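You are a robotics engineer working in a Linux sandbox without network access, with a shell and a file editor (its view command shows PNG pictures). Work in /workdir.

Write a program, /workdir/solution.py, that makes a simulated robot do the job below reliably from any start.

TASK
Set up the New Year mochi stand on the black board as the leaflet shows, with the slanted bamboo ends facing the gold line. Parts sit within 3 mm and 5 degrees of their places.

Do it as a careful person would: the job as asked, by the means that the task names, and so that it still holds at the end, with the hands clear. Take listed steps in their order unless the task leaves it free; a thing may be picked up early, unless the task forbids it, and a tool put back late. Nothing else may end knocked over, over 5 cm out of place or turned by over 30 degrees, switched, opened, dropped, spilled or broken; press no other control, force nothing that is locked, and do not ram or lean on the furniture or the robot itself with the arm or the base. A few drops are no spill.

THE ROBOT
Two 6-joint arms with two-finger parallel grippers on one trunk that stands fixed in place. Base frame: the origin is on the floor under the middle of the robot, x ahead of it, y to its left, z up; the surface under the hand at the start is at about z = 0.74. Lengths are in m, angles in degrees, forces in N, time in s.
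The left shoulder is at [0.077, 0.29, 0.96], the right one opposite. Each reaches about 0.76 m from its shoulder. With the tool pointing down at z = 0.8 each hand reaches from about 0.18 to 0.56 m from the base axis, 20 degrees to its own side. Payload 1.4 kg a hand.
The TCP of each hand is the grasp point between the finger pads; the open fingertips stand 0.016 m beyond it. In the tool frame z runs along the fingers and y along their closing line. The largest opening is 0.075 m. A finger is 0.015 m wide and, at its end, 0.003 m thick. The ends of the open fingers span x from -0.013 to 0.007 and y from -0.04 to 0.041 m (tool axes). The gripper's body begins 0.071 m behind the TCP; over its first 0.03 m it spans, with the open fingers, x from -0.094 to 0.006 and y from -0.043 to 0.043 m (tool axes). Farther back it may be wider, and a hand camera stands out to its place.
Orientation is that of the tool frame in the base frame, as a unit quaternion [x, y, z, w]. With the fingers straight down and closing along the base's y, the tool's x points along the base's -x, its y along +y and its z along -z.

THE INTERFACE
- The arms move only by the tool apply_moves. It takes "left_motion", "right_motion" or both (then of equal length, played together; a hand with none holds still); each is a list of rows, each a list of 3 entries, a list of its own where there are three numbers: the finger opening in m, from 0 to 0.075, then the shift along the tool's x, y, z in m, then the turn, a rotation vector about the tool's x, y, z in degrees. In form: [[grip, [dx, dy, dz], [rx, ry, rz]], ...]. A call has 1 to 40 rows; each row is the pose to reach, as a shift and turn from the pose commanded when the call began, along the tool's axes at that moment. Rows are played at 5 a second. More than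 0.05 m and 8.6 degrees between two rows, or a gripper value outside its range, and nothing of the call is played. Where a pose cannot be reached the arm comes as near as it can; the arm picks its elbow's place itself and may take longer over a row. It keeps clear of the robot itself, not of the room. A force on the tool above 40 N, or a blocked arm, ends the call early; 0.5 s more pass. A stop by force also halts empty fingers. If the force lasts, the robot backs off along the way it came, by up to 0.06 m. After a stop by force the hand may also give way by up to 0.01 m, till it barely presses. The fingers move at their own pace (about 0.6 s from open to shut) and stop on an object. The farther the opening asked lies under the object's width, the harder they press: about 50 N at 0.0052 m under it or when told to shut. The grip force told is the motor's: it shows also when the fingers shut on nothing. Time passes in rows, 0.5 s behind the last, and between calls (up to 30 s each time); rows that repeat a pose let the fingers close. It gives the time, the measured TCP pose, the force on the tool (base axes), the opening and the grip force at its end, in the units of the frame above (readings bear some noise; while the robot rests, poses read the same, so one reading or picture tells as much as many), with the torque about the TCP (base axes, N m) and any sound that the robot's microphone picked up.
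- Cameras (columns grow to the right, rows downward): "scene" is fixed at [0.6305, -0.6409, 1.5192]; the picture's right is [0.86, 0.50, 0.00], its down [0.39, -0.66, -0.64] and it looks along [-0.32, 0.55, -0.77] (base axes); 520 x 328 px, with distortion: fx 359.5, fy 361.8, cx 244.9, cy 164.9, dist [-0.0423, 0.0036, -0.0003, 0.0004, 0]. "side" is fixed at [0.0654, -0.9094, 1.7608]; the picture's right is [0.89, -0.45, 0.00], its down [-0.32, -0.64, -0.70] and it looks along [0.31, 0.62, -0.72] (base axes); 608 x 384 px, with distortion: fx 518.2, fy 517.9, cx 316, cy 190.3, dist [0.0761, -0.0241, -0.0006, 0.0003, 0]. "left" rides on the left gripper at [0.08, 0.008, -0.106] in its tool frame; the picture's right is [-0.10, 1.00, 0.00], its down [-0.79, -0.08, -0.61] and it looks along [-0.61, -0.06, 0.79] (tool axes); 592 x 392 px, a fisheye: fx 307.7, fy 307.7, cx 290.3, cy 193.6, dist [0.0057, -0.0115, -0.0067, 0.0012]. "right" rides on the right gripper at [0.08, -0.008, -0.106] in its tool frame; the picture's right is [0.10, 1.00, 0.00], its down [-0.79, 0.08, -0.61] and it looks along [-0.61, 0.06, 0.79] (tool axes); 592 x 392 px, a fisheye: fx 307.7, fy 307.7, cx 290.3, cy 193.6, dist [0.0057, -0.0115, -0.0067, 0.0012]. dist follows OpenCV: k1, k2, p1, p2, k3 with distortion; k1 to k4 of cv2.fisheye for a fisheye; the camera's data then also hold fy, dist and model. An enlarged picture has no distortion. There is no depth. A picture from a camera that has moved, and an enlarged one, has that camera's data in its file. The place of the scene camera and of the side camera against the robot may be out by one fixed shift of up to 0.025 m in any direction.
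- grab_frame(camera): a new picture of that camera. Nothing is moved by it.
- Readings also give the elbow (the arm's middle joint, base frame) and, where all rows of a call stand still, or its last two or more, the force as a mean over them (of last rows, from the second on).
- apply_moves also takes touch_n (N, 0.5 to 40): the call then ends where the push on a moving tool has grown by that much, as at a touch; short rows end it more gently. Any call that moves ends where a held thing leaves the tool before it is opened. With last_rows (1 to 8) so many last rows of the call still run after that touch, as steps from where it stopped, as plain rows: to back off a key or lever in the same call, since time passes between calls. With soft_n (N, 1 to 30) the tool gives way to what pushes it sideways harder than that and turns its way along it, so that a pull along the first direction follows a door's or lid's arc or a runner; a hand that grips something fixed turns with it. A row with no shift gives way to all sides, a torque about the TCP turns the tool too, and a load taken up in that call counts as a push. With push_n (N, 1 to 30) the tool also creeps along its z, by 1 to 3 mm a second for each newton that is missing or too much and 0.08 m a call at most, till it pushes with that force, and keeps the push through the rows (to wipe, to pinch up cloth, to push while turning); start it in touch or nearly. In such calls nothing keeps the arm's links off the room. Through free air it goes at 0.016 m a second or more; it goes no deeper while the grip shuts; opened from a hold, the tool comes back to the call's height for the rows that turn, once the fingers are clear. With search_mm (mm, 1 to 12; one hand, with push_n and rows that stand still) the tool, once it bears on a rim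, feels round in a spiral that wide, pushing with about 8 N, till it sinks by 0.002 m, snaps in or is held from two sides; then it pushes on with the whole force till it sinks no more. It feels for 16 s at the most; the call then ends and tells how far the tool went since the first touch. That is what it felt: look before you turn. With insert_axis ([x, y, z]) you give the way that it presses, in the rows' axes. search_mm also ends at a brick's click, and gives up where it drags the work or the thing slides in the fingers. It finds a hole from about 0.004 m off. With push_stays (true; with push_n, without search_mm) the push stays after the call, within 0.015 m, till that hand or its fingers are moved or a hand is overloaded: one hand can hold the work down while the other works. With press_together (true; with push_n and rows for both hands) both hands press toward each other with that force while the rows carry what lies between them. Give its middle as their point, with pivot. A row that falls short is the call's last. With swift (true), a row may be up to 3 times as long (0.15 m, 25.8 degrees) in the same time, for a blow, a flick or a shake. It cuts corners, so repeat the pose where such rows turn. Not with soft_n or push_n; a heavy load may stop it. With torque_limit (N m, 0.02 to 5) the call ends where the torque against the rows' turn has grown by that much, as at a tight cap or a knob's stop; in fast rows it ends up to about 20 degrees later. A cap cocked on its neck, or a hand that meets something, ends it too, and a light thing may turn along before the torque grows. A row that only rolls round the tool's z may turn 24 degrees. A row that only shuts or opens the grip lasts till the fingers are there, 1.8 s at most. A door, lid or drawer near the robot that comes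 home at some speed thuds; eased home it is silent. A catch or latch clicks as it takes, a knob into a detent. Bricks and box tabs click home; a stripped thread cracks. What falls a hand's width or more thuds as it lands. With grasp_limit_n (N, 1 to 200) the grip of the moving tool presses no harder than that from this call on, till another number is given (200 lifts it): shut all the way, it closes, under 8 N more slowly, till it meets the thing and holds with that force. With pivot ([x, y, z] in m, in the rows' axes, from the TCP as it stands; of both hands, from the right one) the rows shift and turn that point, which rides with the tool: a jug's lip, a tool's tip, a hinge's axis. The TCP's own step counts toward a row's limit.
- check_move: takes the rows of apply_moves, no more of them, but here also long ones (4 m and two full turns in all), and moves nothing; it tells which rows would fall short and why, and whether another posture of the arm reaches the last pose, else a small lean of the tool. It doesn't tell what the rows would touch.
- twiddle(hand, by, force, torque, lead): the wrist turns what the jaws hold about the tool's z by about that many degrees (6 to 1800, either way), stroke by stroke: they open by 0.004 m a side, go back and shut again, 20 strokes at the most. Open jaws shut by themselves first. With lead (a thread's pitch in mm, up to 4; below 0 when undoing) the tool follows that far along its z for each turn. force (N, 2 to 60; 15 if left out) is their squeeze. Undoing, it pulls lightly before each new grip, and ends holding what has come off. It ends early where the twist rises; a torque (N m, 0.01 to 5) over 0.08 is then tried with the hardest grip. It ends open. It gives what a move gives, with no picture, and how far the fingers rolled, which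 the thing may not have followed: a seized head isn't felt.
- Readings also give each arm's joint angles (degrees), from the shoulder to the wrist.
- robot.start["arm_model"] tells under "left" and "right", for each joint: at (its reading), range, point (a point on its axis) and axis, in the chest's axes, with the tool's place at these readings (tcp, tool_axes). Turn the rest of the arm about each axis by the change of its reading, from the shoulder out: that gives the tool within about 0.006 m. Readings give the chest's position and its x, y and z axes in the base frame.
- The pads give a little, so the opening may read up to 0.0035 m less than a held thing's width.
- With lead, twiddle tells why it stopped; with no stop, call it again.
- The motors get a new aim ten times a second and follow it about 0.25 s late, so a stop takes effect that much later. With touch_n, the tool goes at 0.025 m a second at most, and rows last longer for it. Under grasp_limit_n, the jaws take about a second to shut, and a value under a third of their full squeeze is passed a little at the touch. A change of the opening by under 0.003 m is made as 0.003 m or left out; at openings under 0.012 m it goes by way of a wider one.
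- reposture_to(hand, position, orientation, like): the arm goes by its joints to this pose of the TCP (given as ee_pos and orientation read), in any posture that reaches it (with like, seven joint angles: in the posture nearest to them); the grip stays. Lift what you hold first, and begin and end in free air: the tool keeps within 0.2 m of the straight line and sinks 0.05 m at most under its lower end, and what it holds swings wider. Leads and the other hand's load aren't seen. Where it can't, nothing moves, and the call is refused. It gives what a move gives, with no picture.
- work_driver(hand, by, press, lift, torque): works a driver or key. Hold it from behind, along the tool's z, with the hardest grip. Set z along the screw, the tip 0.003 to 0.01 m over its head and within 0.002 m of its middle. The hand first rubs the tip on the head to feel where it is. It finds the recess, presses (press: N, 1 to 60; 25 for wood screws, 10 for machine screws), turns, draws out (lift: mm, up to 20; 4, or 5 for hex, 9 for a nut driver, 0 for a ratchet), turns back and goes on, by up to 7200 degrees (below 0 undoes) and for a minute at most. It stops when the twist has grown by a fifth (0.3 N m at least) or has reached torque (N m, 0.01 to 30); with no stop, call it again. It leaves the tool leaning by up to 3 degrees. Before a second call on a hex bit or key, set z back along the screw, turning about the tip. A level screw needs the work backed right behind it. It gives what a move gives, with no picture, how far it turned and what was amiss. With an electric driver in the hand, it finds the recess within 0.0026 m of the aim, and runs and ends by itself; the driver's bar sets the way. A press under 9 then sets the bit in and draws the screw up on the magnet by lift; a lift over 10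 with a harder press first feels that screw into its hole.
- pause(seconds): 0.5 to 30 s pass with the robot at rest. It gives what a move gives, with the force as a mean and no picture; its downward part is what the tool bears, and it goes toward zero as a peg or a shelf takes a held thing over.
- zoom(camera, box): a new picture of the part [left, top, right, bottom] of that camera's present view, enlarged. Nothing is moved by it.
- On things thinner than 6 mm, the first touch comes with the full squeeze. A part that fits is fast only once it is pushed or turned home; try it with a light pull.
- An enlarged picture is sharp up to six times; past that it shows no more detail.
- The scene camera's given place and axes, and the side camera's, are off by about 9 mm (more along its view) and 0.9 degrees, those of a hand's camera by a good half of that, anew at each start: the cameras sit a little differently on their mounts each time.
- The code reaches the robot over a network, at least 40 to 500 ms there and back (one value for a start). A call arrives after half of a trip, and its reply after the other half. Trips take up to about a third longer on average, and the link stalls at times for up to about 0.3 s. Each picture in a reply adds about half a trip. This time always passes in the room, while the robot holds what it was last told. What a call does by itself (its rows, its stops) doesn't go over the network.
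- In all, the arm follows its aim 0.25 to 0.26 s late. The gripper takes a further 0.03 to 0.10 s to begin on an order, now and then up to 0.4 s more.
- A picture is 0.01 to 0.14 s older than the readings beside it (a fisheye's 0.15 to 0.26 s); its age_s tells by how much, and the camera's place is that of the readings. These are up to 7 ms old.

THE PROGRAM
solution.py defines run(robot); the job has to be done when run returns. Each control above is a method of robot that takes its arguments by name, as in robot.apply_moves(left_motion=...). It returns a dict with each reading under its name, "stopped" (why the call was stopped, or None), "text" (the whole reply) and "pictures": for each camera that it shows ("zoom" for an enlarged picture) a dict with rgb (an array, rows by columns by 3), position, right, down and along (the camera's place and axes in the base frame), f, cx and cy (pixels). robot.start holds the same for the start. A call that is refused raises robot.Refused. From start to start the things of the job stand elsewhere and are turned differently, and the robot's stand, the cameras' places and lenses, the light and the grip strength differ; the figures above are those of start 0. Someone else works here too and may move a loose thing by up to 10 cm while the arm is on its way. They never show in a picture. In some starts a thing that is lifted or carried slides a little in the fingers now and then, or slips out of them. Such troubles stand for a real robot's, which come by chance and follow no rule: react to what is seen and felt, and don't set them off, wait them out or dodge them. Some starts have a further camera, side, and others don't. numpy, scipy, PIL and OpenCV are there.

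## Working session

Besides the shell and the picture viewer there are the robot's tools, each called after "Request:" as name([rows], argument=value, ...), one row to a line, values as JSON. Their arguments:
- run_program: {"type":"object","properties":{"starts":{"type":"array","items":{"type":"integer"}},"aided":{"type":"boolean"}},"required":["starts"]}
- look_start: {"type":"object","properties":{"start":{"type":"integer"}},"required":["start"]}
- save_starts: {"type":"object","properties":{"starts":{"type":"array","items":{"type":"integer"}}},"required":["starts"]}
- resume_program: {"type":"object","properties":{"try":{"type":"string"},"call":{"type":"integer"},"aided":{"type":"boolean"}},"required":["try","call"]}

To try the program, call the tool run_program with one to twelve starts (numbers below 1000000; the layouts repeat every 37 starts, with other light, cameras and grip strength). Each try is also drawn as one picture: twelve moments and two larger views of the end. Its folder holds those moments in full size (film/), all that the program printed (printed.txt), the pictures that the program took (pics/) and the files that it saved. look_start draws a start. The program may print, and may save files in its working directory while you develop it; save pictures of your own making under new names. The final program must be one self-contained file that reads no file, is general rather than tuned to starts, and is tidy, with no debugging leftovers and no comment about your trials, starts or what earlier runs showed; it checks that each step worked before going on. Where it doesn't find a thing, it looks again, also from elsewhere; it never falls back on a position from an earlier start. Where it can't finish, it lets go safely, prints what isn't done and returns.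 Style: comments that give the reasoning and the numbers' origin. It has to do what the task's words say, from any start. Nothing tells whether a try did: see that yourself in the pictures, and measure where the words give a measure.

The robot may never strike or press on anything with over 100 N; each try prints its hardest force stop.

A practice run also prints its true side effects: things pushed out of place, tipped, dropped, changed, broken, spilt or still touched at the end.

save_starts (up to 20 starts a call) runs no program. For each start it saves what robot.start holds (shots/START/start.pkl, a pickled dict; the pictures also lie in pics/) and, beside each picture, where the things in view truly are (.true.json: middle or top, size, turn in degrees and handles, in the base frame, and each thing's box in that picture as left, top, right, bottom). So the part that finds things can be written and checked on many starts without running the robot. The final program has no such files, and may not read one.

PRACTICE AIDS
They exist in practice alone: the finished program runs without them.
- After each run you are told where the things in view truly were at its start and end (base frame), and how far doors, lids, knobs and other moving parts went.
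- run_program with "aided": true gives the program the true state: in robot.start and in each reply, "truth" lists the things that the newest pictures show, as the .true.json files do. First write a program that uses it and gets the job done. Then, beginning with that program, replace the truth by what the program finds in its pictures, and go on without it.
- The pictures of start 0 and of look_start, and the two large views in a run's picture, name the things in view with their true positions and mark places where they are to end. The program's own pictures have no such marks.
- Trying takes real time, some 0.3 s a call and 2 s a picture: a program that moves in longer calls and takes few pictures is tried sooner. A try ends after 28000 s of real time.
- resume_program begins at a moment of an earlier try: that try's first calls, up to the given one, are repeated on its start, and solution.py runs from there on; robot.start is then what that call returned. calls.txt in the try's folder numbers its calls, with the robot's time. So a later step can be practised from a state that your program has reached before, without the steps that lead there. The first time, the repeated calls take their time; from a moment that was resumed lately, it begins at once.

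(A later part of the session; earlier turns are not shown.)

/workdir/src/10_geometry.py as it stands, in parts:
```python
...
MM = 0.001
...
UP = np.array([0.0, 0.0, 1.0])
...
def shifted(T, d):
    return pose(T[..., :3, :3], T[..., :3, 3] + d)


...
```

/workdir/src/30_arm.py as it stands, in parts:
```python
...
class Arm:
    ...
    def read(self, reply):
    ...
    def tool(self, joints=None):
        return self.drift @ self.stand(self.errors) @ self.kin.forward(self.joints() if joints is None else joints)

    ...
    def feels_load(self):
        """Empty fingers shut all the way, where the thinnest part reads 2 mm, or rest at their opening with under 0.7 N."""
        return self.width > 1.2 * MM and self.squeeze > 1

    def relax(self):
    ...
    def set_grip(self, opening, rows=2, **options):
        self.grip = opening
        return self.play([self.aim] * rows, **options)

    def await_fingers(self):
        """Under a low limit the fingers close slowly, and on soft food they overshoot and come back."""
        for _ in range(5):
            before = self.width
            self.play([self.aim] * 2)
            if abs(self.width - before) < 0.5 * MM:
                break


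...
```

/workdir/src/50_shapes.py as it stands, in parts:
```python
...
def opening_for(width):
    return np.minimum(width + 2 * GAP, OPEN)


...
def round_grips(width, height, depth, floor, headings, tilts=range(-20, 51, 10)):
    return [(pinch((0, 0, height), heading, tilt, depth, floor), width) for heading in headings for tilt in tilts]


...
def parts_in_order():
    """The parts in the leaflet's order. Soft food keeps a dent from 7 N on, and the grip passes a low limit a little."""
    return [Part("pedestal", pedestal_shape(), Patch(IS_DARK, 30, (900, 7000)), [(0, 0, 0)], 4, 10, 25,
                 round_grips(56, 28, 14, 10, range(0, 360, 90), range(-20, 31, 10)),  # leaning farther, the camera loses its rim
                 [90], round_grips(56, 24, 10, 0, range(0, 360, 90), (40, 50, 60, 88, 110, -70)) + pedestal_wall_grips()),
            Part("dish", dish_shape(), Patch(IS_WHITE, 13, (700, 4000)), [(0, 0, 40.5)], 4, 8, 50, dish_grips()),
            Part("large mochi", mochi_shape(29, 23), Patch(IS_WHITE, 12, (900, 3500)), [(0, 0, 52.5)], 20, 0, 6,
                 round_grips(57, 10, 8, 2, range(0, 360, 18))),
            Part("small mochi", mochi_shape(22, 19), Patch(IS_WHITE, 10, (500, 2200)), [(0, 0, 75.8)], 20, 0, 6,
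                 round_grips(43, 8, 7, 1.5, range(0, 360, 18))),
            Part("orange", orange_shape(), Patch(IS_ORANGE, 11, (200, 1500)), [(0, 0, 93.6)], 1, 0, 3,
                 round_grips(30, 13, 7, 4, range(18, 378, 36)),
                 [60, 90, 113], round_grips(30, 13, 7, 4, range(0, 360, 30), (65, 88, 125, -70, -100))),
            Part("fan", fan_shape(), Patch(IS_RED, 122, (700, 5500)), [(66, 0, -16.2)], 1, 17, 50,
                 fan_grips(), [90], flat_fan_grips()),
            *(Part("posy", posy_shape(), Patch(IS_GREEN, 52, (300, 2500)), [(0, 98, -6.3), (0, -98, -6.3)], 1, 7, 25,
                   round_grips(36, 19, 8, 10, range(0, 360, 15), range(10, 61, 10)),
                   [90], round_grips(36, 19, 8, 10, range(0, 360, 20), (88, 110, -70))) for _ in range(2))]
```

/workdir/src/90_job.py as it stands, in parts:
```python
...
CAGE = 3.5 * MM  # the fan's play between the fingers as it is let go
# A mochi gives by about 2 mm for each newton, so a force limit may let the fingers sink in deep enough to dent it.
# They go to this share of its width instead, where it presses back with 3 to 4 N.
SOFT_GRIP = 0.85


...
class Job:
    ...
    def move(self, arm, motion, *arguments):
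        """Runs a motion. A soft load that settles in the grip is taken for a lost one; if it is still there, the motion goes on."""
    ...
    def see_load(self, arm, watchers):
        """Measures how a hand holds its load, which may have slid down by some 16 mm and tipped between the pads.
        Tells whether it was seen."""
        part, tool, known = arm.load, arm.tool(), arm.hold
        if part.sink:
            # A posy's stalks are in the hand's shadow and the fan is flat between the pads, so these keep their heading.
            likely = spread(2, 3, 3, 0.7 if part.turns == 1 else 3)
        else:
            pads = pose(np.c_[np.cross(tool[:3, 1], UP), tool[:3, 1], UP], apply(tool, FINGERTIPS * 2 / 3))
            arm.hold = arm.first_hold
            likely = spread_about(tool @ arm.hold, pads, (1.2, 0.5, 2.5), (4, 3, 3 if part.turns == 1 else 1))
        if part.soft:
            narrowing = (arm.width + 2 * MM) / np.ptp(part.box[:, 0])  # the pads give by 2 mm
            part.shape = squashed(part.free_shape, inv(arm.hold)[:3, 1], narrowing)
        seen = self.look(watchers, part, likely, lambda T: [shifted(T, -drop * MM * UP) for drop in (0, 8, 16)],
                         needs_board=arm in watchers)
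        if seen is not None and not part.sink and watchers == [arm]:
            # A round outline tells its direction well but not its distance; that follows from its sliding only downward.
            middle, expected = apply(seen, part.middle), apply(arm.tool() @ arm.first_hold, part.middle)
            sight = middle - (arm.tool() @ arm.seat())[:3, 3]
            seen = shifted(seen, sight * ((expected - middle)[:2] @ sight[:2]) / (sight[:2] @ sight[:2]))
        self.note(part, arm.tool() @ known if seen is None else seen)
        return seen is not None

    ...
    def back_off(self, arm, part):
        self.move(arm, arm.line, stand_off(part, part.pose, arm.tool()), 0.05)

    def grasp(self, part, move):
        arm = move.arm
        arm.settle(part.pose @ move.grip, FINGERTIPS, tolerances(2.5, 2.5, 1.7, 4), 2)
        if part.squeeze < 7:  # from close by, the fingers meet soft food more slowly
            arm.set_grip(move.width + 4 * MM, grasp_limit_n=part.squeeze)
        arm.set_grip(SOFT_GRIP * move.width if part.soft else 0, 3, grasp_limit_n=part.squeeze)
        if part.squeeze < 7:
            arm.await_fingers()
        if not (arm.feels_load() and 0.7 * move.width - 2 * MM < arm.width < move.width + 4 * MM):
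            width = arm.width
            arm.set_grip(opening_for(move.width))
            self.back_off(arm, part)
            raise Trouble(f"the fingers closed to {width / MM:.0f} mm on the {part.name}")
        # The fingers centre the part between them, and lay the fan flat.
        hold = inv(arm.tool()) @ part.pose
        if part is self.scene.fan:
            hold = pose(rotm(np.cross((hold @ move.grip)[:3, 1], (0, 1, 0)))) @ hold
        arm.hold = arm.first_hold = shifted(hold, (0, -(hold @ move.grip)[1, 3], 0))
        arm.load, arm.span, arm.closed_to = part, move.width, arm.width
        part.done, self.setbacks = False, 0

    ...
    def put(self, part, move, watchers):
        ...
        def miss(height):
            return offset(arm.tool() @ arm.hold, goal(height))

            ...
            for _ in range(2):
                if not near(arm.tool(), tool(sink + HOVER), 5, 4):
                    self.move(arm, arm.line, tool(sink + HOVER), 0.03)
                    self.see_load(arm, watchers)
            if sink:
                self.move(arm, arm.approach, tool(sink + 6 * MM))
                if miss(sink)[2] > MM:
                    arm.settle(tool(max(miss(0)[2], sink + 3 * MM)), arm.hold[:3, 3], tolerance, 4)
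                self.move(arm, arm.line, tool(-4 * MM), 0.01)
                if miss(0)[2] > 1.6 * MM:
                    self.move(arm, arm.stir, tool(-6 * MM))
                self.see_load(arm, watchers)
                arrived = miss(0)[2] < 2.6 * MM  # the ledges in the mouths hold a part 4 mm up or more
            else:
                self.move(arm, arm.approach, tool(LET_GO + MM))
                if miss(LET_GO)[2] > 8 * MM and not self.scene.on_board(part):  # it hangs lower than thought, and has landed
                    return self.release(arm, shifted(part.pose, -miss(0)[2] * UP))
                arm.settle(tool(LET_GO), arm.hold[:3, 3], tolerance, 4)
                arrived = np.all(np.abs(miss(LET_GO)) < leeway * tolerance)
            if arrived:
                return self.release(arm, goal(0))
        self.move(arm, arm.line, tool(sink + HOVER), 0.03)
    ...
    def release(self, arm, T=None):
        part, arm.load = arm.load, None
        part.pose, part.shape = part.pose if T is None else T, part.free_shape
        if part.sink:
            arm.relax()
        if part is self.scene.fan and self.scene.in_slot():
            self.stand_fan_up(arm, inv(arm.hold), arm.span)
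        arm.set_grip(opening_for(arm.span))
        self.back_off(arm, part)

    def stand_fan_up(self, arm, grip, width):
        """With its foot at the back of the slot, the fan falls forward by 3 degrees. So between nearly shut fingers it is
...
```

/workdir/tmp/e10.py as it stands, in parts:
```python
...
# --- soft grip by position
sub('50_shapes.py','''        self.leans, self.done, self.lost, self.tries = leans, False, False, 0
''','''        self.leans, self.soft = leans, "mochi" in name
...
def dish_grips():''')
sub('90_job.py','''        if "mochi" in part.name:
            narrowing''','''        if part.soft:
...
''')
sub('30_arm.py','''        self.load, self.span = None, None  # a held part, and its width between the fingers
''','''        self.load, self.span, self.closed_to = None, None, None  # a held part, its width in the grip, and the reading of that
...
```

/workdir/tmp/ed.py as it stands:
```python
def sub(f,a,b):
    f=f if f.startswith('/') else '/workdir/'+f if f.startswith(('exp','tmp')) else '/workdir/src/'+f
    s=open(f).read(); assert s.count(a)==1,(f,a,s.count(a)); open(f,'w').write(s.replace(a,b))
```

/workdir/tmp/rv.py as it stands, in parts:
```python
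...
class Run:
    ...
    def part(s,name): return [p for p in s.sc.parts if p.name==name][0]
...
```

```bash
cd /workdir && for s in 118 48; do grep "CYC . s" runs/030_start$s/log.txt | cut -c5-80 | head -42 | paste - - ; echo; done; grep -v CYC runs/030_start118/log.txt | grep -v '!!' | sed -n 10,24p | cut -c1-150
```

```text
F s 43.0 39.0/2.5(1.2) 34.6/5.4(1.2) 34.6/4.8(1.2)	G s 43.0 35.1/7.6(2.8) 34.6/4.7(1.2) 34.6/5.0(1.2)
H s 43.0 39.0/1.4(1.4) 34.6/5.2(1.7) 34.6/4.9(1.2)	F s 43.0 37.2/8.2(1.6) 35.9/3.1(1.3) 35.9/2.9(1.1)
G s 43.0 36.7/9.3(2.2) 35.6/3.4(1.2) 35.6/3.7(1.2)	H s 43.0 37.7/16.7(1.8) 32.5/18.2(1.7) 30.9/5.4(1.4)
F s 43.0 34.6/3.3(1.9) 34.1/2.0(1.1) 34.1/2.7(1.3)	G s 43.0 31.2/17.6(3.2) 30.2/5.8(1.7) 30.4/5.1(1.2)
H s 41.6 34.1/1.3(1.8) 28.1/5.7(2.0) 28.3/6.2(1.3)	F s 41.4 31.7/7.7(1.6) 30.7/2.9(1.2) 30.7/3.5(1.2)
G s 40.8 31.7/12.5(2.4) 29.9/3.4(1.3) 29.9/4.0(1.2)	H s 39.8 33.0/1.1(1.6) 29.1/5.1(1.2) 29.1/4.5(1.2)
F s 39.2 32.5/2.2(1.8) 27.6/6.2(1.7) 28.1/5.2(1.3)	G s 39.2 32.2/1.0(2.3) 28.6/5.0(1.2) 28.6/5.1(1.2)
H s 39.0 32.2/1.8(1.8) 32.2/1.4(1.2) 32.2/1.5(1.2)	F s 38.9 32.5/2.0(1.6) 27.3/6.3(1.8) 28.1/6.1(1.2)
G s 38.9 32.0/1.0(2.2) 28.3/5.1(1.2) 28.3/4.8(1.2)	H s 38.6 31.7/1.9(1.8) 31.7/1.3(1.2) 31.7/1.5(1.2)
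F s 38.4 28.1/16.8(2.4) 27.0/6.3(1.2) 27.6/5.8(1.3)	G s 38.4 28.1/7.2(3.1) 27.0/5.6(1.7) 27.3/5.1(1.2)
H s 38.4 31.2/1.7(1.7) 25.2/18.4(1.8) 26.5/6.0(1.2)	F s 37.8 29.9/17.3(1.8) 26.0/6.2(1.7) 26.5/5.9(1.2)
G s 37.7 25.5/12.0(3.0) 25.5/6.8(1.8) 26.3/5.8(1.2)	H s 37.7 29.9/1.1(1.6) 25.0/2.7(1.7) 26.3/5.6(1.6)
F s 37.7 28.9/14.2(1.8) 26.3/5.8(1.9) 26.5/5.6(1.2)	G s 37.4 30.2/1.1(2.2) 25.7/7.2(1.7) 26.3/5.9(1.2)
H s 37.4 29.4/16.3(2.0) 25.2/7.7(1.7) 26.0/6.1(1.2)	F s 37.4 29.9/1.4(1.7) 26.0/5.8(1.9) 26.3/5.8(1.3)
G s 37.4 30.2/1.8(2.2) 25.2/6.4(1.8) 26.0/5.5(1.4)	H s 37.4 29.9/1.8(1.8) 29.9/1.0(1.2) 29.9/0.9(1.3)
F s 37.4 27.3/7.2(2.3) 25.7/5.7(1.7) 26.3/5.3(1.3)	G s 36.9 30.2/1.7(2.2) 25.0/7.9(1.7) 25.7/5.4(1.8)
H s 36.8 29.6/1.8(1.6) 29.6/1.9(1.2) 29.6/1.1(1.2)	F s 36.4 28.9/8.7(1.8) 27.8/2.9(1.2) 27.8/2.8(1.2)
G s 35.3 28.6/7.7(2.2) 27.6/3.4(1.2) 27.6/2.9(1.2)	H s 35.3 28.9/7.6(1.5) 27.8/3.6(1.2) 27.8/3.7(1.2)
F s 35.3 28.6/11.0(1.6) 27.3/3.5(1.2) 27.3/3.3(1.2)	G s 35.3 29.1/10.0(2.2) 27.8/3.3(1.2) 27.8/3.2(1.2)
H s 35.5 29.1/8.2(1.6) 27.8/3.6(1.2) 27.8/2.8(1.2)	F s 35.5 29.1/1.5(1.8) 23.4/19.4(1.8) 25.0/5.9(1.2)
G s 35.9 28.6/1.3(2.4) 25.0/6.3(1.8) 25.2/5.4(1.3)	H s 35.9 29.1/0.9(1.6) 24.7/5.9(1.8) 25.2/5.6(1.2)

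F s 43.0 36.8/2.9(1.5) 36.5/2.6(1.3) 36.5/2.4(1.2)	G s 43.0 38.1/0.9(2.0) 34.9/4.0(1.4) 34.9/3.8(1.3)
H s 43.0 36.8/3.8(1.5) 36.5/2.6(1.3) 36.5/3.0(1.2)	F s 43.0 36.5/8.6(1.5) 35.5/3.8(1.3) 35.5/3.6(1.3)
G s 43.0 36.5/5.0(2.2) 36.2/3.1(1.4) 36.2/3.0(1.2)	H s 43.0 36.2/9.2(1.6) 35.2/3.6(1.3) 35.2/3.9(1.4)
F s 43.0 37.8/1.8(1.5) 34.6/4.6(1.3) 34.6/4.7(1.2)	G s 43.0 35.8/4.2(2.3) 35.5/3.9(1.3) 35.5/4.2(1.2)
H s 43.0 36.5/4.9(1.5) 36.2/2.8(1.3) 36.2/2.8(1.3)	F s 43.0 36.5/9.7(1.4) 35.5/3.5(1.3) 35.5/4.2(1.3)
G s 43.0 35.5/3.6(2.3) 35.5/3.6(1.3) 35.5/3.8(1.3)	H s 43.0 37.1/2.6(1.4) 36.8/2.8(1.3) 36.8/2.3(1.3)
F s 43.0 37.4/1.5(1.5) 34.6/4.6(1.2) 34.6/5.2(1.4)	G s 43.0 35.5/4.1(2.3) 35.5/3.9(1.3) 35.5/4.2(1.2)
H s 43.0 35.5/4.1(1.7) 35.5/3.7(1.2) 35.5/4.0(1.3)	F s 43.0 36.8/8.4(1.4) 35.5/3.8(1.3) 35.5/3.7(1.3)
G s 43.0 36.2/2.9(2.5) 36.2/2.8(1.4) 36.2/2.8(1.2)	H s 43.0 37.8/2.0(1.5) 37.8/1.5(1.3) 37.8/1.7(1.3)
F s 43.0 35.5/7.0(1.7) 34.9/3.9(1.3) 34.9/4.4(1.2)	G s 43.0 35.8/3.4(2.3) 35.8/3.2(1.3) 35.8/3.1(1.3)
H s 43.0 36.5/10.6(1.7) 34.9/4.0(1.3) 34.9/3.6(1.3)	F s 43.0 37.4/1.6(1.5) 31.4/7.8(1.8) 30.7/19.0(1.8)
G s 43.0 32.3/5.2(2.5) 32.0/4.4(1.2) 32.0/4.1(1.3)	H s 43.0 33.6/12.3(1.9) 32.0/3.6(1.3) 32.0/4.5(1.3)
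F s 43.0 34.6/1.6(1.7) 31.4/4.2(1.3) 31.4/4.9(1.3)	G s 41.8 33.3/11.9(2.4) 31.7/4.7(1.3) 31.7/5.3(1.3)
H s 41.8 33.6/4.5(1.6) 33.3/2.8(1.3) 33.3/3.0(1.3)	F s 41.6 34.6/2.1(1.5) 31.7/4.4(1.3) 31.7/4.9(1.3)
G s 41.8 33.6/4.0(2.2) 33.3/2.1(1.3) 33.3/3.2(1.3)	H s 41.6 33.0/4.6(1.6) 32.6/3.3(1.3) 32.6/3.2(1.3)
F s 41.4 34.2/1.9(1.7) 31.4/5.1(1.2) 31.4/5.4(1.3)	G s 41.4 33.3/4.6(2.3) 33.0/3.6(1.2) 33.0/2.9(1.3)
H s 41.4 33.9/3.9(1.7) 33.6/2.7(1.3) 33.6/2.5(1.3)	F s 40.7 32.6/5.1(1.7) 32.3/3.7(1.3) 32.3/3.5(1.3)
G s 40.7 33.0/3.6(2.3) 33.0/3.5(1.3) 33.0/3.3(1.3)	H s 40.8 33.0/5.1(1.6) 32.6/2.9(1.3) 32.6/3.1(1.3)
F s 40.6 32.6/4.8(1.7) 32.3/3.9(1.2) 32.3/3.9(1.3)	G s 40.8 33.3/2.6(2.6) 33.3/3.0(1.3) 33.3/2.6(1.3)
H s 40.8 33.0/4.9(1.6) 32.6/3.3(1.3) 32.6/2.9(1.3)	F s 40.5 33.3/2.8(1.9) 33.3/2.5(1.2) 33.3/2.3(1.4)
G s 40.5 32.6/5.9(2.3) 32.3/4.1(1.3) 32.3/4.1(1.3)	H s 40.5 33.0/3.7(1.6) 32.6/3.3(1.3) 32.6/3.0(1.3)

PLAN small mochi @20 t39 right cost 2.7 9/49  > 10/53 goal [-65.0, -202.0, -22.0] 
  measure small mochi @23 t60 q0.93 n102 [-0.6 1.1 3.2 | -0.2 -0.1 0.0] 
  approach @24 t65 [-0.5 0.0 0.4 | 0.4 0.1 -0.1]
  measure small mochi @26 t65 q0.92 n102 [0.2 0.1 -0.1 | -0.2 0.1 -0.0] 
  nudge [0.6 -0.8 -0.9 | 2.3 -0.7 0.0]
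  grip @257 t404 49.5 -> 48.6 mm 0.0 N
PLAN large mochi @258 t406 right cost 2.5 9/47  > 10/47 goal [-62.0, -322.0, -22.0] 
  measure large mochi @261 t414 q1.00 n134 [-3.6 -0.2 2.4 | 0.3 -0.2 -0.0] 
  approach @262 t419 [1.2 0.7 0.8 | -0.1 -0.1 0.1]
  measure large mochi @264 t419 q0.89 n133 [-0.6 -0.5 0.2 | 0.3 -0.1 0.0] 
  nudge [-1.9 -2.3 -2.0 | -1.4 0.2 -2.1]
  nudge [-0.4 -0.1 -1.1 | -2.9 0.5 -1.1]
  nudge [-0.3 -0.7 -0.1 | -3.7 0.7 -0.7]
  grip @548 t802 70.0 -> 70.2 mm 0.0 N
END @549 t804 cpu 22
```

```bash
cd /workdir && cat > tmp/f6.py <<'EOF'
import sys,glob,pickle,re,numpy as np
# fan insertions: the lines between approach and release
for d in sorted(sum((glob.glob('runs/%s_*'%r) for r in sys.argv[1:]),[])):
    L=open(d+'/log.txt').read().split('\n'); cur=None; buf=[]
    for l in L:
        if l.startswith('PLAN'): cur=l.split()[1]
        if cur=='fan' and l.startswith('  stir'): 
            i=L.index(l); print(d[5:],' | '.join(re.sub(r'\s+',' ',x)[:75] for x in L[i-1:i+4] if not x.startswith('  board')))
EOF
python3 tmp/f6.py 023 024 025 | cut -c1-330; cat tmp/sim.py | head -90
```

```text
023_start0  nudge [-0.4 1.1 -3.8 | -0.1 -0.4 0.8] |  stir @282 t459 [0.4 0.6 0.1 | 0.1 -0.3 -0.1] |  measure fan @286 t459 q0.89 n364 [0.1 0.3 0.1 | 0.2 -0.1 0.1] est-truth 0.
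023_start2  nudge [0.1 0.5 0.9 | -0.1 0.9 1.3] |  stir @208 t402 [3.1 4.4 13.9 | -1.4 0.5 0.8] |  measure fan @212 t402 q0.95 n309 [-0.7 -0.1 -0.1 | -0.0 0.3 -0.3] est-trut
023_start2  nudge [0.1 -0.2 -1.7 | 0.2 0.7 1.0] |  stir @226 t424 [0.5 0.7 0.2 | -0.2 0.1 0.5] |  measure fan @230 t424 q0.92 n279 [-0.1 -0.2 0.4 | -0.1 0.0 0.1] est-truth 
023_start2  approach @300 t538 [0.2 -0.2 -1.3 | 0.0 -0.0 -0.2] |  stir @302 t546 [2.4 4.4 13.4 | -1.7 0.3 0.4] |  measure fan @306 t546 q0.93 n322 [-0.5 0.6 -3.2 | 0.1 0.1 -0.0] est-truth 
023_start3  nudge [-0.2 -0.2 -1.9 | -0.4 -0.5 1.0] |  stir @265 t433 [-1.0 1.0 0.2 | 1.1 0.2 0.1] |  measure fan @269 t433 q0.97 n269 [-0.0 -0.2 0.5 | 0.0 -0.0 -0.2] est-truth
023_start5  nudge [0.6 0.2 -2.9 | -0.1 -0.2 0.3] |  stir @276 t573 [4.2 -0.0 3.3 | -0.4 -1.5 0.1] |  measure fan @278 t573 q0.99 n46 [-0.4 0.4 -0.6 | 0.2 -0.1 -0.1] est-truth  |  measure fan @281 t577 q1.00 n72 [-0.6 0.1 0.3 | 0.1 0.5 -0.1] est-truth -0 |  approach @282 t581 [0.2 -0.0 2.1 | -0.3 -0.3 0.3]
023_start5  approach @282 t581 [0.2 -0.0 2.1 | -0.3 -0.3 0.3] |  stir @284 t591 [3.1 0.1 2.8 | -0.3 -1.3 0.1] |  measure fan @286 t591 q1.00 n46 [-0.2 0.1 -0.0 | 0.1 0.2 -0.0] est-truth 0 |  measure fan @289 t595 q1.00 n72 [-0.4 0.0 0.3 | 0.0 0.4 -0.0] est-truth -0 |  approach @290 t599 [0.3 -1.6 0.1 | -0.2 0.1 -0.2]
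023_start5  nudge [0.3 -0.3 -1.2 | -0.1 -0.1 0.4] |  stir @294 t612 [2.3 0.7 3.3 | -0.3 -1.4 0.3] |  measure fan @296 t612 q1.00 n48 [-0.2 0.1 -0.0 | 0.1 0.2 -0.0] est-truth 0 | TROUBLE @297 t616 the fan won't go into its place |  grip @299 t621 13.5 -> 13.9 mm 0.0 N
024_start1  nudge [-0.2 -0.3 0.1 | -0.2 -0.9 -1.1] |  stir @212 t374 [-0.5 -0.7 1.5 | 0.9 -0.7 -0.2] |  measure fan @216 t374 q0.86 n341 [-0.9 -1.0 -0.3 | -0.4 0.4 0.1] est-truth
024_start10  nudge [0.0 0.3 -5.7 | -0.2 1.4 -2.8] |  stir @278 t473 [-0.4 -0.7 -0.0 | 1.0 -0.1 -0.3] |  measure fan @282 t473 q0.92 n253 [0.0 0.0 0.8 | -0.1 -0.1 -0.0] est-truth 
024_start12  nudge [-1.0 -3.6 -0.5 | -0.8 -0.4 -0.7] |  stir @189 t352 [1.9 -0.2 17.6 | -1.7 -0.9 0.2] |  measure fan @193 t352 q0.84 n355 [-1.1 0.1 -0.1 | 0.1 0.5 -0.1] est-truth 
024_start12  nudge [-0.1 0.4 -1.2 | -0.2 -0.4 -0.5] |  stir @207 t373 [0.0 1.1 2.2 | 0.1 -0.7 0.1] |  measure fan @211 t373 q0.81 n334 [-1.0 0.8 -1.3 | 0.4 0.5 0.1] est-truth 0
025_start38  nudge [-0.4 0.1 -0.2 | 0.1 0.5 0.4] |  stir @194 t374 [-0.6 -4.6 3.0 | -1.5 -0.4 -0.7] |  measure fan @198 t374 q0.74 n398 [-0.6 9.6 -3.9 | 4.2 0.2 0.1] est-truth -
025_start38  approach @234 t439 [-0.2 -0.6 -6.5 | 0.2 0.6 0.0] |  stir @236 t447 [-1.0 -0.6 -0.3 | -0.1 0.2 -0.1] |  measure fan @240 t447 q0.75 n428 [-0.5 -0.1 -0.1 | 0.0 0.2 0.1] est-truth 
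025_start38  nudge [-0.2 -0.2 -0.1 | -0.1 0.0 0.3] |  stir @281 t532 [-0.2 -7.2 14.5 | -2.9 -1.4 -0.8] |  measure fan @285 t532 q0.96 n345 [-0.3 -0.0 -0.5 | -0.1 0.1 -0.0] est-trut
025_start38  nudge [-1.0 -1.1 0.3 | -0.4 -0.2 0.3] |  stir @347 t643 [0.3 1.5 14.8 | -1.5 -0.3 0.4] |  measure fan @351 t643 q0.78 n427 [-1.2 0.3 -0.2 | 0.0 0.5 -0.1] est-truth 
025_start38  nudge [-2.4 -1.3 -4.1 | -0.4 0.7 0.4] |  stir @368 t673 [-0.1 2.2 13.5 | -1.0 -0.1 0.3] |  measure fan @372 t673 q0.80 n425 [-1.4 0.2 0.5 | 0.0 0.6 -0.1] est-truth -
025_start38  nudge [-1.8 1.0 -4.3 | 0.2 0.5 0.3] |  stir @389 t702 [-0.4 -0.1 0.3 | 0.2 -0.3 -0.1] |  measure fan @393 t702 q0.76 n408 [-0.8 0.6 -0.5 | 0.2 0.3 -0.0] est-truth 
025_start38  approach @429 t766 [0.3 0.2 -1.0 | 0.0 0.1 0.1] |  stir @431 t775 [-0.6 -0.2 0.3 | 0.1 -0.5 -0.1] |  measure fan @435 t775 q0.76 n419 [-0.6 0.4 -0.3 | 0.1 0.2 0.1] est-truth -
025_start44  nudge [2.3 -0.6 -2.9 | -0.4 0.2 -1.2] |  stir @189 t382 [3.0 0.2 15.7 | 2.4 -0.7 -0.5] |  measure fan @193 t382 q0.96 n346 [-0.4 0.7 -0.1 | -0.1 0.2 0.0] est-truth 
025_start47  nudge [0.4 0.5 -1.1 | 0.4 -0.0 -0.5] |  stir @154 t302 [5.1 0.3 13.6 | -0.7 -2.6 -0.9] |  measure fan @158 t302 q0.93 n324 [-6.0 -0.0 0.3 | 0.0 4.4 1.2] est-truth 0
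025_start48  nudge [0.6 0.2 -4.8 | -0.6 1.5 -2.0] |  stir @216 t440 [0.4 -2.8 14.4 | 2.7 -0.0 0.5] |  measure fan @220 t440 q0.94 n343 [-0.3 -0.3 -0.2 | -0.0 0.1 0.2] est-truth
025_start48  nudge [-0.0 0.0 0.6 | -0.1 0.9 -1.4] |  stir @235 t469 [0.7 -2.8 14.4 | 2.5 0.3 0.1] |  measure fan @239 t469 q0.90 n342 [-0.3 0.1 -0.3 | -0.2 0.1 0.0] est-truth 
025_start48  nudge [0.2 0.3 -1.8 | -0.2 1.4 -1.6] |  stir @254 t497 [1.2 -3.0 14.8 | 2.5 0.4 -0.1] |  measure fan @258 t497 q0.89 n342 [-0.3 0.0 -0.5 | -0.1 0.1 -0.0] est-truth
025_start48  nudge [2.7 0.6 -0.5 | 1.3 -0.7 0.5] |  stir @319 t606 [8.8 -2.8 -2.6 | 0.2 -2.4 -0.4] |  measure fan @323 t606 q0.93 n341 [0.7 -3.7 -3.3 | -0.5 -0.2 0.1] est-truth
# the whole job with perfect arms and eyes: tests plans and ways
from q4 import *
def dry(n,jit=0,seed=0,prep=None):
    job=Job(Stub(load_start(n))); sc=job.scene; fill(sc,layout(n)); out=[]; rng=np.random.default_rng(seed)
    if sc.leaflet.pose is None: sc.leaflet.pose=standing(sc.board.pose[0,3]+.25,sc.board.pose[1,3]+(.07 if n in(16,18) else -.03),.74)
    if sc.holder.pose is None: job.note(sc.fan,sc.fan.pose)
    if jit:
        for p in rng.choice(sc.parts,jit,replace=False):
            if p is sc.fan: continue
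            for _ in range(50):
                a=rng.uniform(0,7); T=shifted(p.pose,rng.uniform(.03,.1)*np.array([np.cos(a),np.sin(a),0]))@standing(0,0,0,rng.uniform(-.5,.5))
                if distances(apply(T,p.points),0,sc.bodies([p]))[1:].min()>.015 and .3<T[0,3]<.69: p.pose=T; break
    if prep: out.append(prep(job,rng))
    lim={('fore','fore'):150,('fore','wrist'):135,('fore','roll'):125,('wrist','wrist'):118,('roll','wrist'):112,('fing','fore'):58,('fore','palm'):65,('fing','upper'):135,('palm','upper'):135,('cam','upper'):110,('fing','wrist'):52,('palm','wrist'):45,('cam','fore'):50,('cam','wrist'):30}
    tt=[0]
    def mk(a):
        a.errors=np.zeros(30)
        def follow(path,rest=0):
            if a.room(np.asarray(path)).min() < -3 * DEG: raise Trouble('reach')
            o=a.other; tt[0]+=.2*(len(path)+rest)+.5
            if not near(o.tool(),lookout(o,*PARK),30,30):
                for q in np.asarray(path)[::-3]:
                    P=pairs(*((q,o.q,a.grip,o.grip) if a is job.arms[0] else (o.q,q,o.grip,a.grip)))
                    bad=[(k,round(P[k]/MM)) for k in lim if P[k]<lim[k]*MM]
                    if bad: out.append('GUARD%s'%bad); break
            a.q=a.aim=np.array(path[-1]); a.width=a.grip if a.load is None else a.width
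        def set_grip(o,rows=2,**k): a.grip=o; a.width=o if o else job.w
        a.await_fingers=lambda:None; a.follow=follow; a.set_grip=set_grip; a.astray=False; a.q=a.aim=a.joints_for(lookout(a,*PARK))
    for a in job.arms: mk(a)
    job.survey=lambda:None
    job.eyes.whole=job.eyes.see_board=lambda *a:None; job.eyes.measure=lambda p,*a:p.pose
    r0=job.recover
    def recover(t): out.append('TROUBLE %s'%t); r0(t)
    job.recover=recover
    def look(arms,part,*a,**k):
        sc.things(); return part.pose
    job.look=look
    g0=job.grasp
    def grasp(part,move): job.w=move.width-(5 if 'mochi' in part.name else 1)*MM; g0(part,move)
    job.grasp=grasp; job.seated=lambda *a:True
    p0=sc.plan
    def plan(p,*a,**k):
        m=p0(p,*a,**k); out.append('%s%s%s %.1f'%(p.name[:3],'H' if m.taker else '*' if m.goal[2,3]<.7405 else '',m.arm.side[0],m.cost)); return m
    sc.plan=plan
    w0=sc.way
    def way(a,g):
        r=w0(a,g)
        if r is not None and r[1]<TRAVEL_SPEED: out.append('tight')
        return r
    sc.way=way
    wa=job.watch
    def watch(a,p): wa(a,p); out.append('face %.2f'%abs(unit(apply(p.pose,p.middle)-(a.tool()@a.seat())[:3,3])@p.pose[:3,0]))
    job.watch=watch
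    t0=time.time()
    try: out+=job.work()
    except Trouble as e: out.append('TROUBLE %s'%e)
    print(n,seed,'%.0fs/%.0fs'%(time.time()-t0,tt[0]),' | '.join(out),'OK' if all(p.done for p in sc.parts) else 'NOT DONE',flush=True)
    return job
if __name__=='__main__':
    for a in sys.argv[1:]: dry(*map(int,a.split(':')))
```

```bash
cd /workdir && awk '/PLAN fan/{f=1} f' runs/025_start48/log.txt | grep -v "^  board" | sed -n 14,50p | cut -c1-175
```

```text
PLAN fan @155 t317 left cost 0.4 65/70 held > 65/23 goal [66.0, 0.0, -16.0] 
  watch @158 t334 right face 0.90
  measure fan @162 t334 q0.86 n413 [0.1 -1.8 -0.8 | -0.8 -0.1 -1.3] est-truth 0.7 0.6 z0.4 yaw -1.1 lean 0.4/1
  measure fan @167 t340 q0.86 n410 [0.1 0.2 0.2 | 0.1 -0.0 -0.1] est-truth 0.9 0.5 z0.1 yaw -1.0 lean 0.2/0
  approach @168 t345 [0.7 0.6 0.9 | 0.0 0.4 0.1]
  measure fan @173 t350 q0.85 n379 [-0.5 0.2 1.0 | -0.1 0.2 0.3] est-truth 0.0 0.3 z0.5 yaw -0.8 lean 0.2/0
  SEATED [0.1 0.3 -0.3 | 0.1 -0.2 0.2]
  relax @174 t354 [0.5 0.1 0.2 | -0.1 -0.2 -0.0] [0.6 0.6 0.8]
  grip @175 t356 6.5 -> 6.4 mm 0.0 N
  PEEK fan tilt (0, [0.568, 0.005, 0.825])
  sway @177 t360 [-1.3 -0.2 0.0 | -0.1 -0.4 -0.1]
  sway @178 t363 [1.3 1.4 0.1 | 0.3 -0.3 0.3]
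  grip @179 t365 17.0 -> 17.3 mm 0.0 N
  PEEK fan tilt (1, [0.566, 0.005, 0.825])
  measure fan @185 t369 q0.80 n558 [0.6 0.3 -0.6 | 0.0 -1.3 -1.3] est-truth 1.0 0.3 z0.2 yaw -0.3 lean 1.3/1
  MISPLACED fan 0.37
  PEEK fan tilt (1, [0.566, 0.005, 0.825])
  PEEK fan tilt (1, [0.566, 0.005, 0.825])
PLAN fan @188 t377 right cost 0.8 65/28  > 65/27 goal [66.0, 0.0, -16.0] 
  measure fan @192 t390 q0.73 n272 [-1.6 1.1 -0.2 | -0.1 -0.1 -0.1] est-truth -0.7 1.5 z-0.0 yaw -0.4 lean 1.3/1
  approach @193 t396 [1.2 -0.6 0.1 | -0.2 -0.0 -0.3]
  measure fan @195 t396 q0.63 n304 [0.6 0.2 0.8 | 0.1 -0.2 0.6] est-truth -0.4 1.6 z0.8 yaw 0.2 lean 1.6/1
  nudge [-1.6 0.8 -1.4 | 0.1 0.2 -0.0]
  grip @197 t402 0.0 -> 2.2 mm 56.2 N
  watch @200 t413 left face 0.90
  measure fan @204 t413 q0.87 n346 [0.4 -0.6 0.6 | 0.3 -0.4 0.9] est-truth -0.5 0.0 z1.4 yaw 0.5 lean 0.4/0
  measure fan @209 t418 q0.83 n346 [-0.1 0.2 0.0 | -0.1 0.0 0.5] est-truth -0.5 0.8 z1.7 yaw 0.8 lean 0.2/0
  approach @210 t424 [0.3 2.3 0.8 | 0.2 -0.3 0.2]
  nudge [1.8 -1.6 -3.7 | -0.9 0.1 -0.8]
  nudge [-2.5 -1.4 -3.8 | -0.9 1.9 -1.9]
  nudge [-1.3 0.2 -4.5 | -0.6 2.1 -2.3]
  nudge [0.6 0.2 -4.8 | -0.6 1.5 -2.0]
  stir @216 t440 [0.4 -2.8 14.4 | 2.7 -0.0 0.5]
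  measure fan @220 t440 q0.94 n343 [-0.3 -0.3 -0.2 | -0.0 0.1 0.2] est-truth -0.5 0.2 z3.1 yaw 1.6 lean 2.5/3
  measure fan @225 t445 q0.85 n345 [0.3 0.1 0.5 | 0.1 -0.1 0.2] est-truth -0.2 0.5 z2.0 yaw 1.7 lean 0.5/1
  measure fan @230 t450 q0.87 n346 [-0.0 -0.4 -0.4 | 0.0 0.0 0.2] est-truth -0.3 0.5 z1.0 yaw 2.0 lean 0.5/0
  approach @231 t456 [1.9 -0.6 2.3 | -0.1 -0.4 -0.5]
```

```bash
cd /workdir && awk '/PLAN fan/{f=1} f' runs/025_start38/log.txt | grep -v "^  board" | grep -B5 -A2 "stir @\(281\|347\|368\)" | cut -c1-175; awk '/PLAN fan/{f=1} f' runs/023_start2/log.txt | grep -v "^  board" | grep -B4 -A1 "stir @\(208\|302\)" | cut -c1-175
```

```text
  measure fan @275 t513 q0.95 n347 [0.1 2.0 0.7 | -0.2 0.0 -0.3] est-truth -0.0 0.4 z1.1 yaw -1.5 lean 0.3/0
  approach @276 t519 [1.1 1.4 0.7 | 0.4 -0.3 0.0]
  nudge [-0.3 -1.1 0.6 | -0.3 0.2 0.3]
  nudge [0.5 1.7 -1.4 | 0.4 -0.0 0.5]
  nudge [-0.2 -0.2 -0.1 | -0.1 0.0 0.3]
  stir @281 t532 [-0.2 -7.2 14.5 | -2.9 -1.4 -0.8]
  measure fan @285 t532 q0.96 n345 [-0.3 -0.0 -0.5 | -0.1 0.1 -0.0] est-truth 0.9 0.4 z2.6 yaw -0.9 lean 3.2/3
  measure fan @290 t537 q0.97 n346 [0.2 0.2 0.2 | -0.1 -0.1 -0.2] est-truth 0.6 0.4 z2.3 yaw -1.0 lean 2.1/2
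--
  approach @341 t627 [1.5 1.3 4.3 | 0.5 -0.6 0.2]
  nudge [-1.5 0.0 -2.2 | -0.1 0.1 0.1]
  nudge [0.1 -1.0 0.2 | -0.4 -0.9 -0.3]
  nudge [0.2 1.4 -2.0 | 0.2 -0.3 0.4]
  nudge [-1.0 -1.1 0.3 | -0.4 -0.2 0.3]
  stir @347 t643 [0.3 1.5 14.8 | -1.5 -0.3 0.4]
  measure fan @351 t643 q0.78 n427 [-1.2 0.3 -0.2 | 0.0 0.5 -0.1] est-truth -0.5 -0.2 z1.4 yaw -0.6 lean 1.6/2
  measure fan @356 t648 q0.74 n436 [1.3 -0.5 0.6 | 0.2 -0.6 0.1] est-truth -0.3 -0.3 z2.2 yaw -0.3 lean 1.6/2
--
  approach @362 t658 [2.1 0.9 4.0 | 0.2 -0.4 0.2]
  nudge [0.8 -1.2 -1.4 | -0.3 -0.0 0.1]
  nudge [0.5 1.7 -3.6 | 0.3 0.7 1.0]
  nudge [-0.2 -1.1 -1.4 | -0.3 0.9 1.0]
  nudge [-2.4 -1.3 -4.1 | -0.4 0.7 0.4]
  stir @368 t673 [-0.1 2.2 13.5 | -1.0 -0.1 0.3]
  measure fan @372 t673 q0.80 n425 [-1.4 0.2 0.5 | 0.0 0.6 -0.1] est-truth -0.3 0.0 z1.3 yaw 0.1 lean 1.1/1
  measure fan @377 t678 q0.78 n434 [1.7 -0.3 0.5 | 0.1 -0.7 0.1] est-truth -0.6 0.5 z2.5 yaw 0.1 lean 2.1/2
  nudge [-1.0 0.1 1.8 | -0.4 0.3 -0.0]
  nudge [0.3 -1.6 2.1 | -0.6 -0.2 -0.3]
  nudge [1.3 1.7 -0.3 | 0.2 -0.1 0.4]
  nudge [0.1 0.5 0.9 | -0.1 0.9 1.3]
  stir @208 t402 [3.1 4.4 13.9 | -1.4 0.5 0.8]
  measure fan @212 t402 q0.95 n309 [-0.7 -0.1 -0.1 | -0.0 0.3 -0.3] est-truth 1.2 0.8 z1.2 yaw -0.6 lean 1.4/1
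--
  watch @290 t528 right face 0.90
  measure fan @294 t528 q0.88 n351 [0.0 1.1 -0.1 | -0.2 -0.0 -0.6] est-truth 1.2 1.0 z0.6 yaw -0.4 lean 0.2/0
  measure fan @299 t533 q0.91 n343 [0.0 0.0 0.1 | -0.0 -0.0 -0.3] est-truth 0.8 1.2 z0.7 yaw -1.3 lean 0.3/0
  approach @300 t538 [0.2 -0.2 -1.3 | 0.0 -0.0 -0.2]
  stir @302 t546 [2.4 4.4 13.4 | -1.7 0.3 0.4]
  measure fan @306 t546 q0.93 n322 [-0.5 0.6 -3.2 | 0.1 0.1 -0.0] est-truth 0.8 0.8 z-0.9 yaw -0.7 lean 1.5/1
```

```bash
cd /workdir && cat > tmp/f7.py <<'EOF'
import sys,glob,re,numpy as np
rows=[]
for d in sorted(sum((glob.glob('runs/%s_*'%r) for r in sys.argv[1:]),[])):
    L=[l for l in open(d+'/log.txt').read().split('\n') if not l.startswith('  board')]; cur=None; held=False; last=None; n=0
    for i,l in enumerate(L):
        if l.startswith('PLAN'): cur=l.split()[1]; 
        if cur!='fan': continue
        if l.startswith('  approach'): last=l; n=0; first=l
        elif l.startswith('  nudge'): last=l; n+=1
        elif last:
            v=lambda s:list(map(float,re.search(r'\[(.*?) \|',s).group(1).split()))
            if l.startswith('  stir'): rows.append((v(last),n,'stir %.0f'%v(l)[2]))
            elif l.startswith('  measure') and L[i+1].startswith('  SEATED'): rows.append((v(last),n,'in'))
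            last=None
for k in 'in','stir':
    R=[r for r in rows if r[2].startswith(k)]
    print(k,len(R)); print('  '.join('(%.1f %.1f|%d%s)'%(*r[0][:2],r[1],r[2][4:]) for r in R))
EOF
python3 tmp/f7.py 023 024 025
```

```text
in 34
(0.2 -1.3|0)  (0.1 0.6|2)  (2.0 -0.5|4)  (-0.4 0.0|4)  (-0.8 0.2|4)  (-0.2 0.5|2)  (0.1 -0.0|1)  (-0.6 0.8|4)  (0.6 0.5|3)  (0.4 0.2|1)  (-0.0 -0.6|1)  (-0.6 -0.3|1)  (-0.1 -0.2|1)  (0.8 -0.6|0)  (0.6 -0.5|0)  (0.6 -0.2|0)  (0.6 -0.2|2)  (0.7 -0.2|1)  (0.2 -0.1|2)  (-0.5 -0.6|4)  (0.2 0.4|1)  (0.7 -0.2|1)  (0.7 0.3|4)  (0.7 0.3|1)  (0.1 0.8|0)  (-0.5 0.4|0)  (-0.3 0.7|0)  (0.3 0.5|1)  (-0.5 0.1|1)  (0.6 -0.2|4)  (-0.4 -0.6|4)  (-0.3 1.5|4)  (0.7 0.6|0)  (-0.6 0.1|1)
stir 25
(-0.4 1.1|4 0)  (0.1 0.5|4 14)  (0.1 -0.2|1 0)  (0.2 -0.2|0 13)  (-0.2 -0.2|2 0)  (0.6 0.2|2 3)  (0.2 -0.0|0 3)  (0.3 -0.3|2 3)  (-0.2 -0.3|1 2)  (0.0 0.3|4 -0)  (-1.0 -3.6|4 18)  (-0.1 0.4|1 2)  (-0.4 0.1|2 3)  (-0.2 -0.6|0 -0)  (-0.2 -0.2|3 14)  (-1.0 -1.1|4 15)  (-2.4 -1.3|4 14)  (-1.8 1.0|4 0)  (0.3 0.2|0 0)  (2.3 -0.6|4 16)  (0.4 0.5|2 14)  (0.6 0.2|4 14)  (-0.0 0.0|2 14)  (0.2 0.3|2 15)  (2.7 0.6|4 -3)
```

```bash
cd /workdir && export PYTHONPATH=$PYTHONPATH:/workdir/tmp && cp -r src bak/src_ctx10 && python3 - <<'EOF'
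from ed import sub
sub('90_job.py','''# A mochi gives by about 2 mm for each newton, so a force limit may let the fingers sink in deep enough to dent it.
# They go to this share of its width instead, where it presses back with 3 to 4 N.
SOFT_GRIP = 0.85
''','''SOFT_GRIP = 0.8  # the fingers close on a mochi to this share of its width at most; there it presses back with under 5 N
''')
sub('90_job.py','''        if part.squeeze < 7:  # from close by, the fingers meet soft food more slowly
            arm.set_grip(move.width + 4 * MM, grasp_limit_n=part.squeeze)
        arm.set_grip(SOFT_GRIP * move.width if part.soft else 0, 3, grasp_limit_n=part.squeeze)
        if part.squeeze < 7:
            arm.await_fingers()
''','''        if part.soft:
            self.close_softly(arm, move.width, part.squeeze)
        else:
            arm.set_grip(0, 10 if part.squeeze < 8 else 3, grasp_limit_n=part.squeeze)  # under 8 N they close slowly
''')
sub('90_job.py','''    def grasp(self, part, move):
''','''    def close_softly(self, arm, width, squeeze):
        """A mochi gives by 2 mm for each newton, and the fingers go on in steps of 3 mm whenever they feel well under their
        limit. So they close in one call, which lasts till they rest, and then get the lowest limit, which keeps them there."""
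        for attempt in range(3):
            arm.set_grip(width + 5 * MM, grasp_limit_n=squeeze)
            if attempt:  # they have stalled early, with their tips rubbing on what is below
                self.move(arm, arm.line, shifted(arm.tool(), 1.5 * MM * UP), 0.004)
            arm.set_grip(SOFT_GRIP * width, 10)
            if arm.width < width - 2.5 * MM:
                break
        arm.set_grip(arm.grip, 1, grasp_limit_n=1)

    def grasp(self, part, move):
''')
sub('90_job.py','''                self.move(arm, arm.line, tool(-4 * MM), 0.01)
                if miss(0)[2] > 1.6 * MM:
                    self.move(arm, arm.stir, tool(-6 * MM))
                self.see_load(arm, watchers)
                arrived = miss(0)[2] < 2.6 * MM  # the ledges in the mouths hold a part 4 mm up or more
''','''                # A deep place is entered in two stages, so that a foot that has missed it is never pressed down hard.
                for height in [sink - 11 * MM] * (sink > 12 * MM) + [-4 * MM]:
                    self.move(arm, arm.line, tool(height), 0.01)
                    if miss(height)[2] > 5.6 * MM:
                        self.move(arm, arm.stir, tool(max(height, 2 * MM) if height > 0 else -6 * MM))
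                    if miss(height)[2] > 5.6 * MM:
                        break
                self.see_load(arm, watchers)
                # The ledges in the mouths hold a part 4 mm up or more.
                arrived = miss(0)[2] < 2.6 * MM and np.linalg.norm(miss(0)[:2]) < 6 * MM
''')
sub('90_job.py',"tool(max(height, 2 * MM) if height > 0 else -6 * MM)","tool(height + (2 if height > 0 else -2) * MM)")
sub('90_job.py','''        arm.set_grip(opening_for(arm.span))
        self.back_off(arm, part)

    def stand_fan_up''','''        arm.set_grip(opening_for(arm.span), grasp_limit_n=50)
        self.back_off(arm, part)

    def stand_fan_up''')
sub('30_arm.py','''        return self.width > 1.2 * MM and self.squeeze > 1
''','''        return self.width > 1.2 * MM and (self.squeeze > 1 or 0 < self.grip < self.width - 2 * MM)
''')
sub('30_arm.py','''        """Under a low limit the fingers close slowly, and on soft food they overshoot and come back."""''','''        """Under a low limit the fingers close slowly."""''')
sub('50_shapes.py','''20, 0, 6,
                 round_grips(57, 10, 8, 2, range(0, 360, 18))),''','''20, 0, 2.5,
                 round_grips(57, 10, 7, 3.5, range(0, 360, 18))),''')
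sub('50_shapes.py','''20, 0, 6,
                 round_grips(43, 8, 7, 1.5, range(0, 360, 18))),''','''20, 0, 2.5,
                 round_grips(43, 8, 6, 3, range(0, 360, 18))),''')
EOF
sed -n 1,60p src/80_eyes.py | head -5; sed -n 1,12p tmp/f5.py; cat tmp/sumr.py
```

```text
# ---------------------------------------------------------------- looking

BOARD_Z = TABLE_Z + 0.022
import glob,re,pickle,sys
for d in sorted(glob.glob('runs/02[1-9]_start*')+glob.glob('runs/03*_start*')):
    if len(sys.argv)>1 and d[5:8] not in sys.argv[1].split(','): continue
    L=open(d+'/log.txt').read().split('\n'); out=[]; on=False
    for l in L:
        if l.startswith('PLAN'):
            on='fan' in l and 'handover' not in l
            if on: out.append('\n   PUT '+l.split()[4]+' '+l.split('>')[1].split()[0])
        if l.startswith('NOTE steady'): on=True; out.append('\n   STEADY')
        if l.startswith('INSPECT'): on=False
        if on and 'stir' in l: out.append('stir')
        if on and 'SEATED' in l: out.append(l.strip()[7:])
# compact summary of a run's logs
import sys,glob,re
for d in sorted(glob.glob(f'/workdir/runs/{sys.argv[1]}_start*'),key=lambda d:int(d.split('start')[1])):
    if len(sys.argv)>2 and d.split('start')[1] not in sys.argv[2:]: continue
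    out=[]; last=''
    for l in open(d+'/log.txt'):
        l=l.rstrip()
        if l.startswith('PLAN'):
            m=re.match(r'PLAN (.*) @(\d+) t\d+ (\w)\w+ cost (\S+)',l); out.append('| %s@%s%s%s'%(m.group(1)[:3],m.group(2),m.group(3),'*' if ('-22.0]' in l or 'handover' in l) else ''))
        elif 'measure' in l:
            last=l
            if 'NONE' in l: out.append('NONE')
        elif 'SEATED False' in l: out.append('unseated')
        elif 'MISPLACED' in l:
            m=re.search(r'est-truth (\S+) (\S+)',last); out.append(l.split()[-1]+('(%s,%s)'%m.groups() if m else ''))
        elif 'board False' in l: out.append('nb')
        elif '!!' in l: out.append('!'+('left' if 'left the tool' in l else l[6:90]))
        elif l.startswith(('TROUBLE','END','NOTE')) or 'Error' in l: out.append('<'+l[:110]+'>')
    print(d.split('start')[1],' '.join(out))
```

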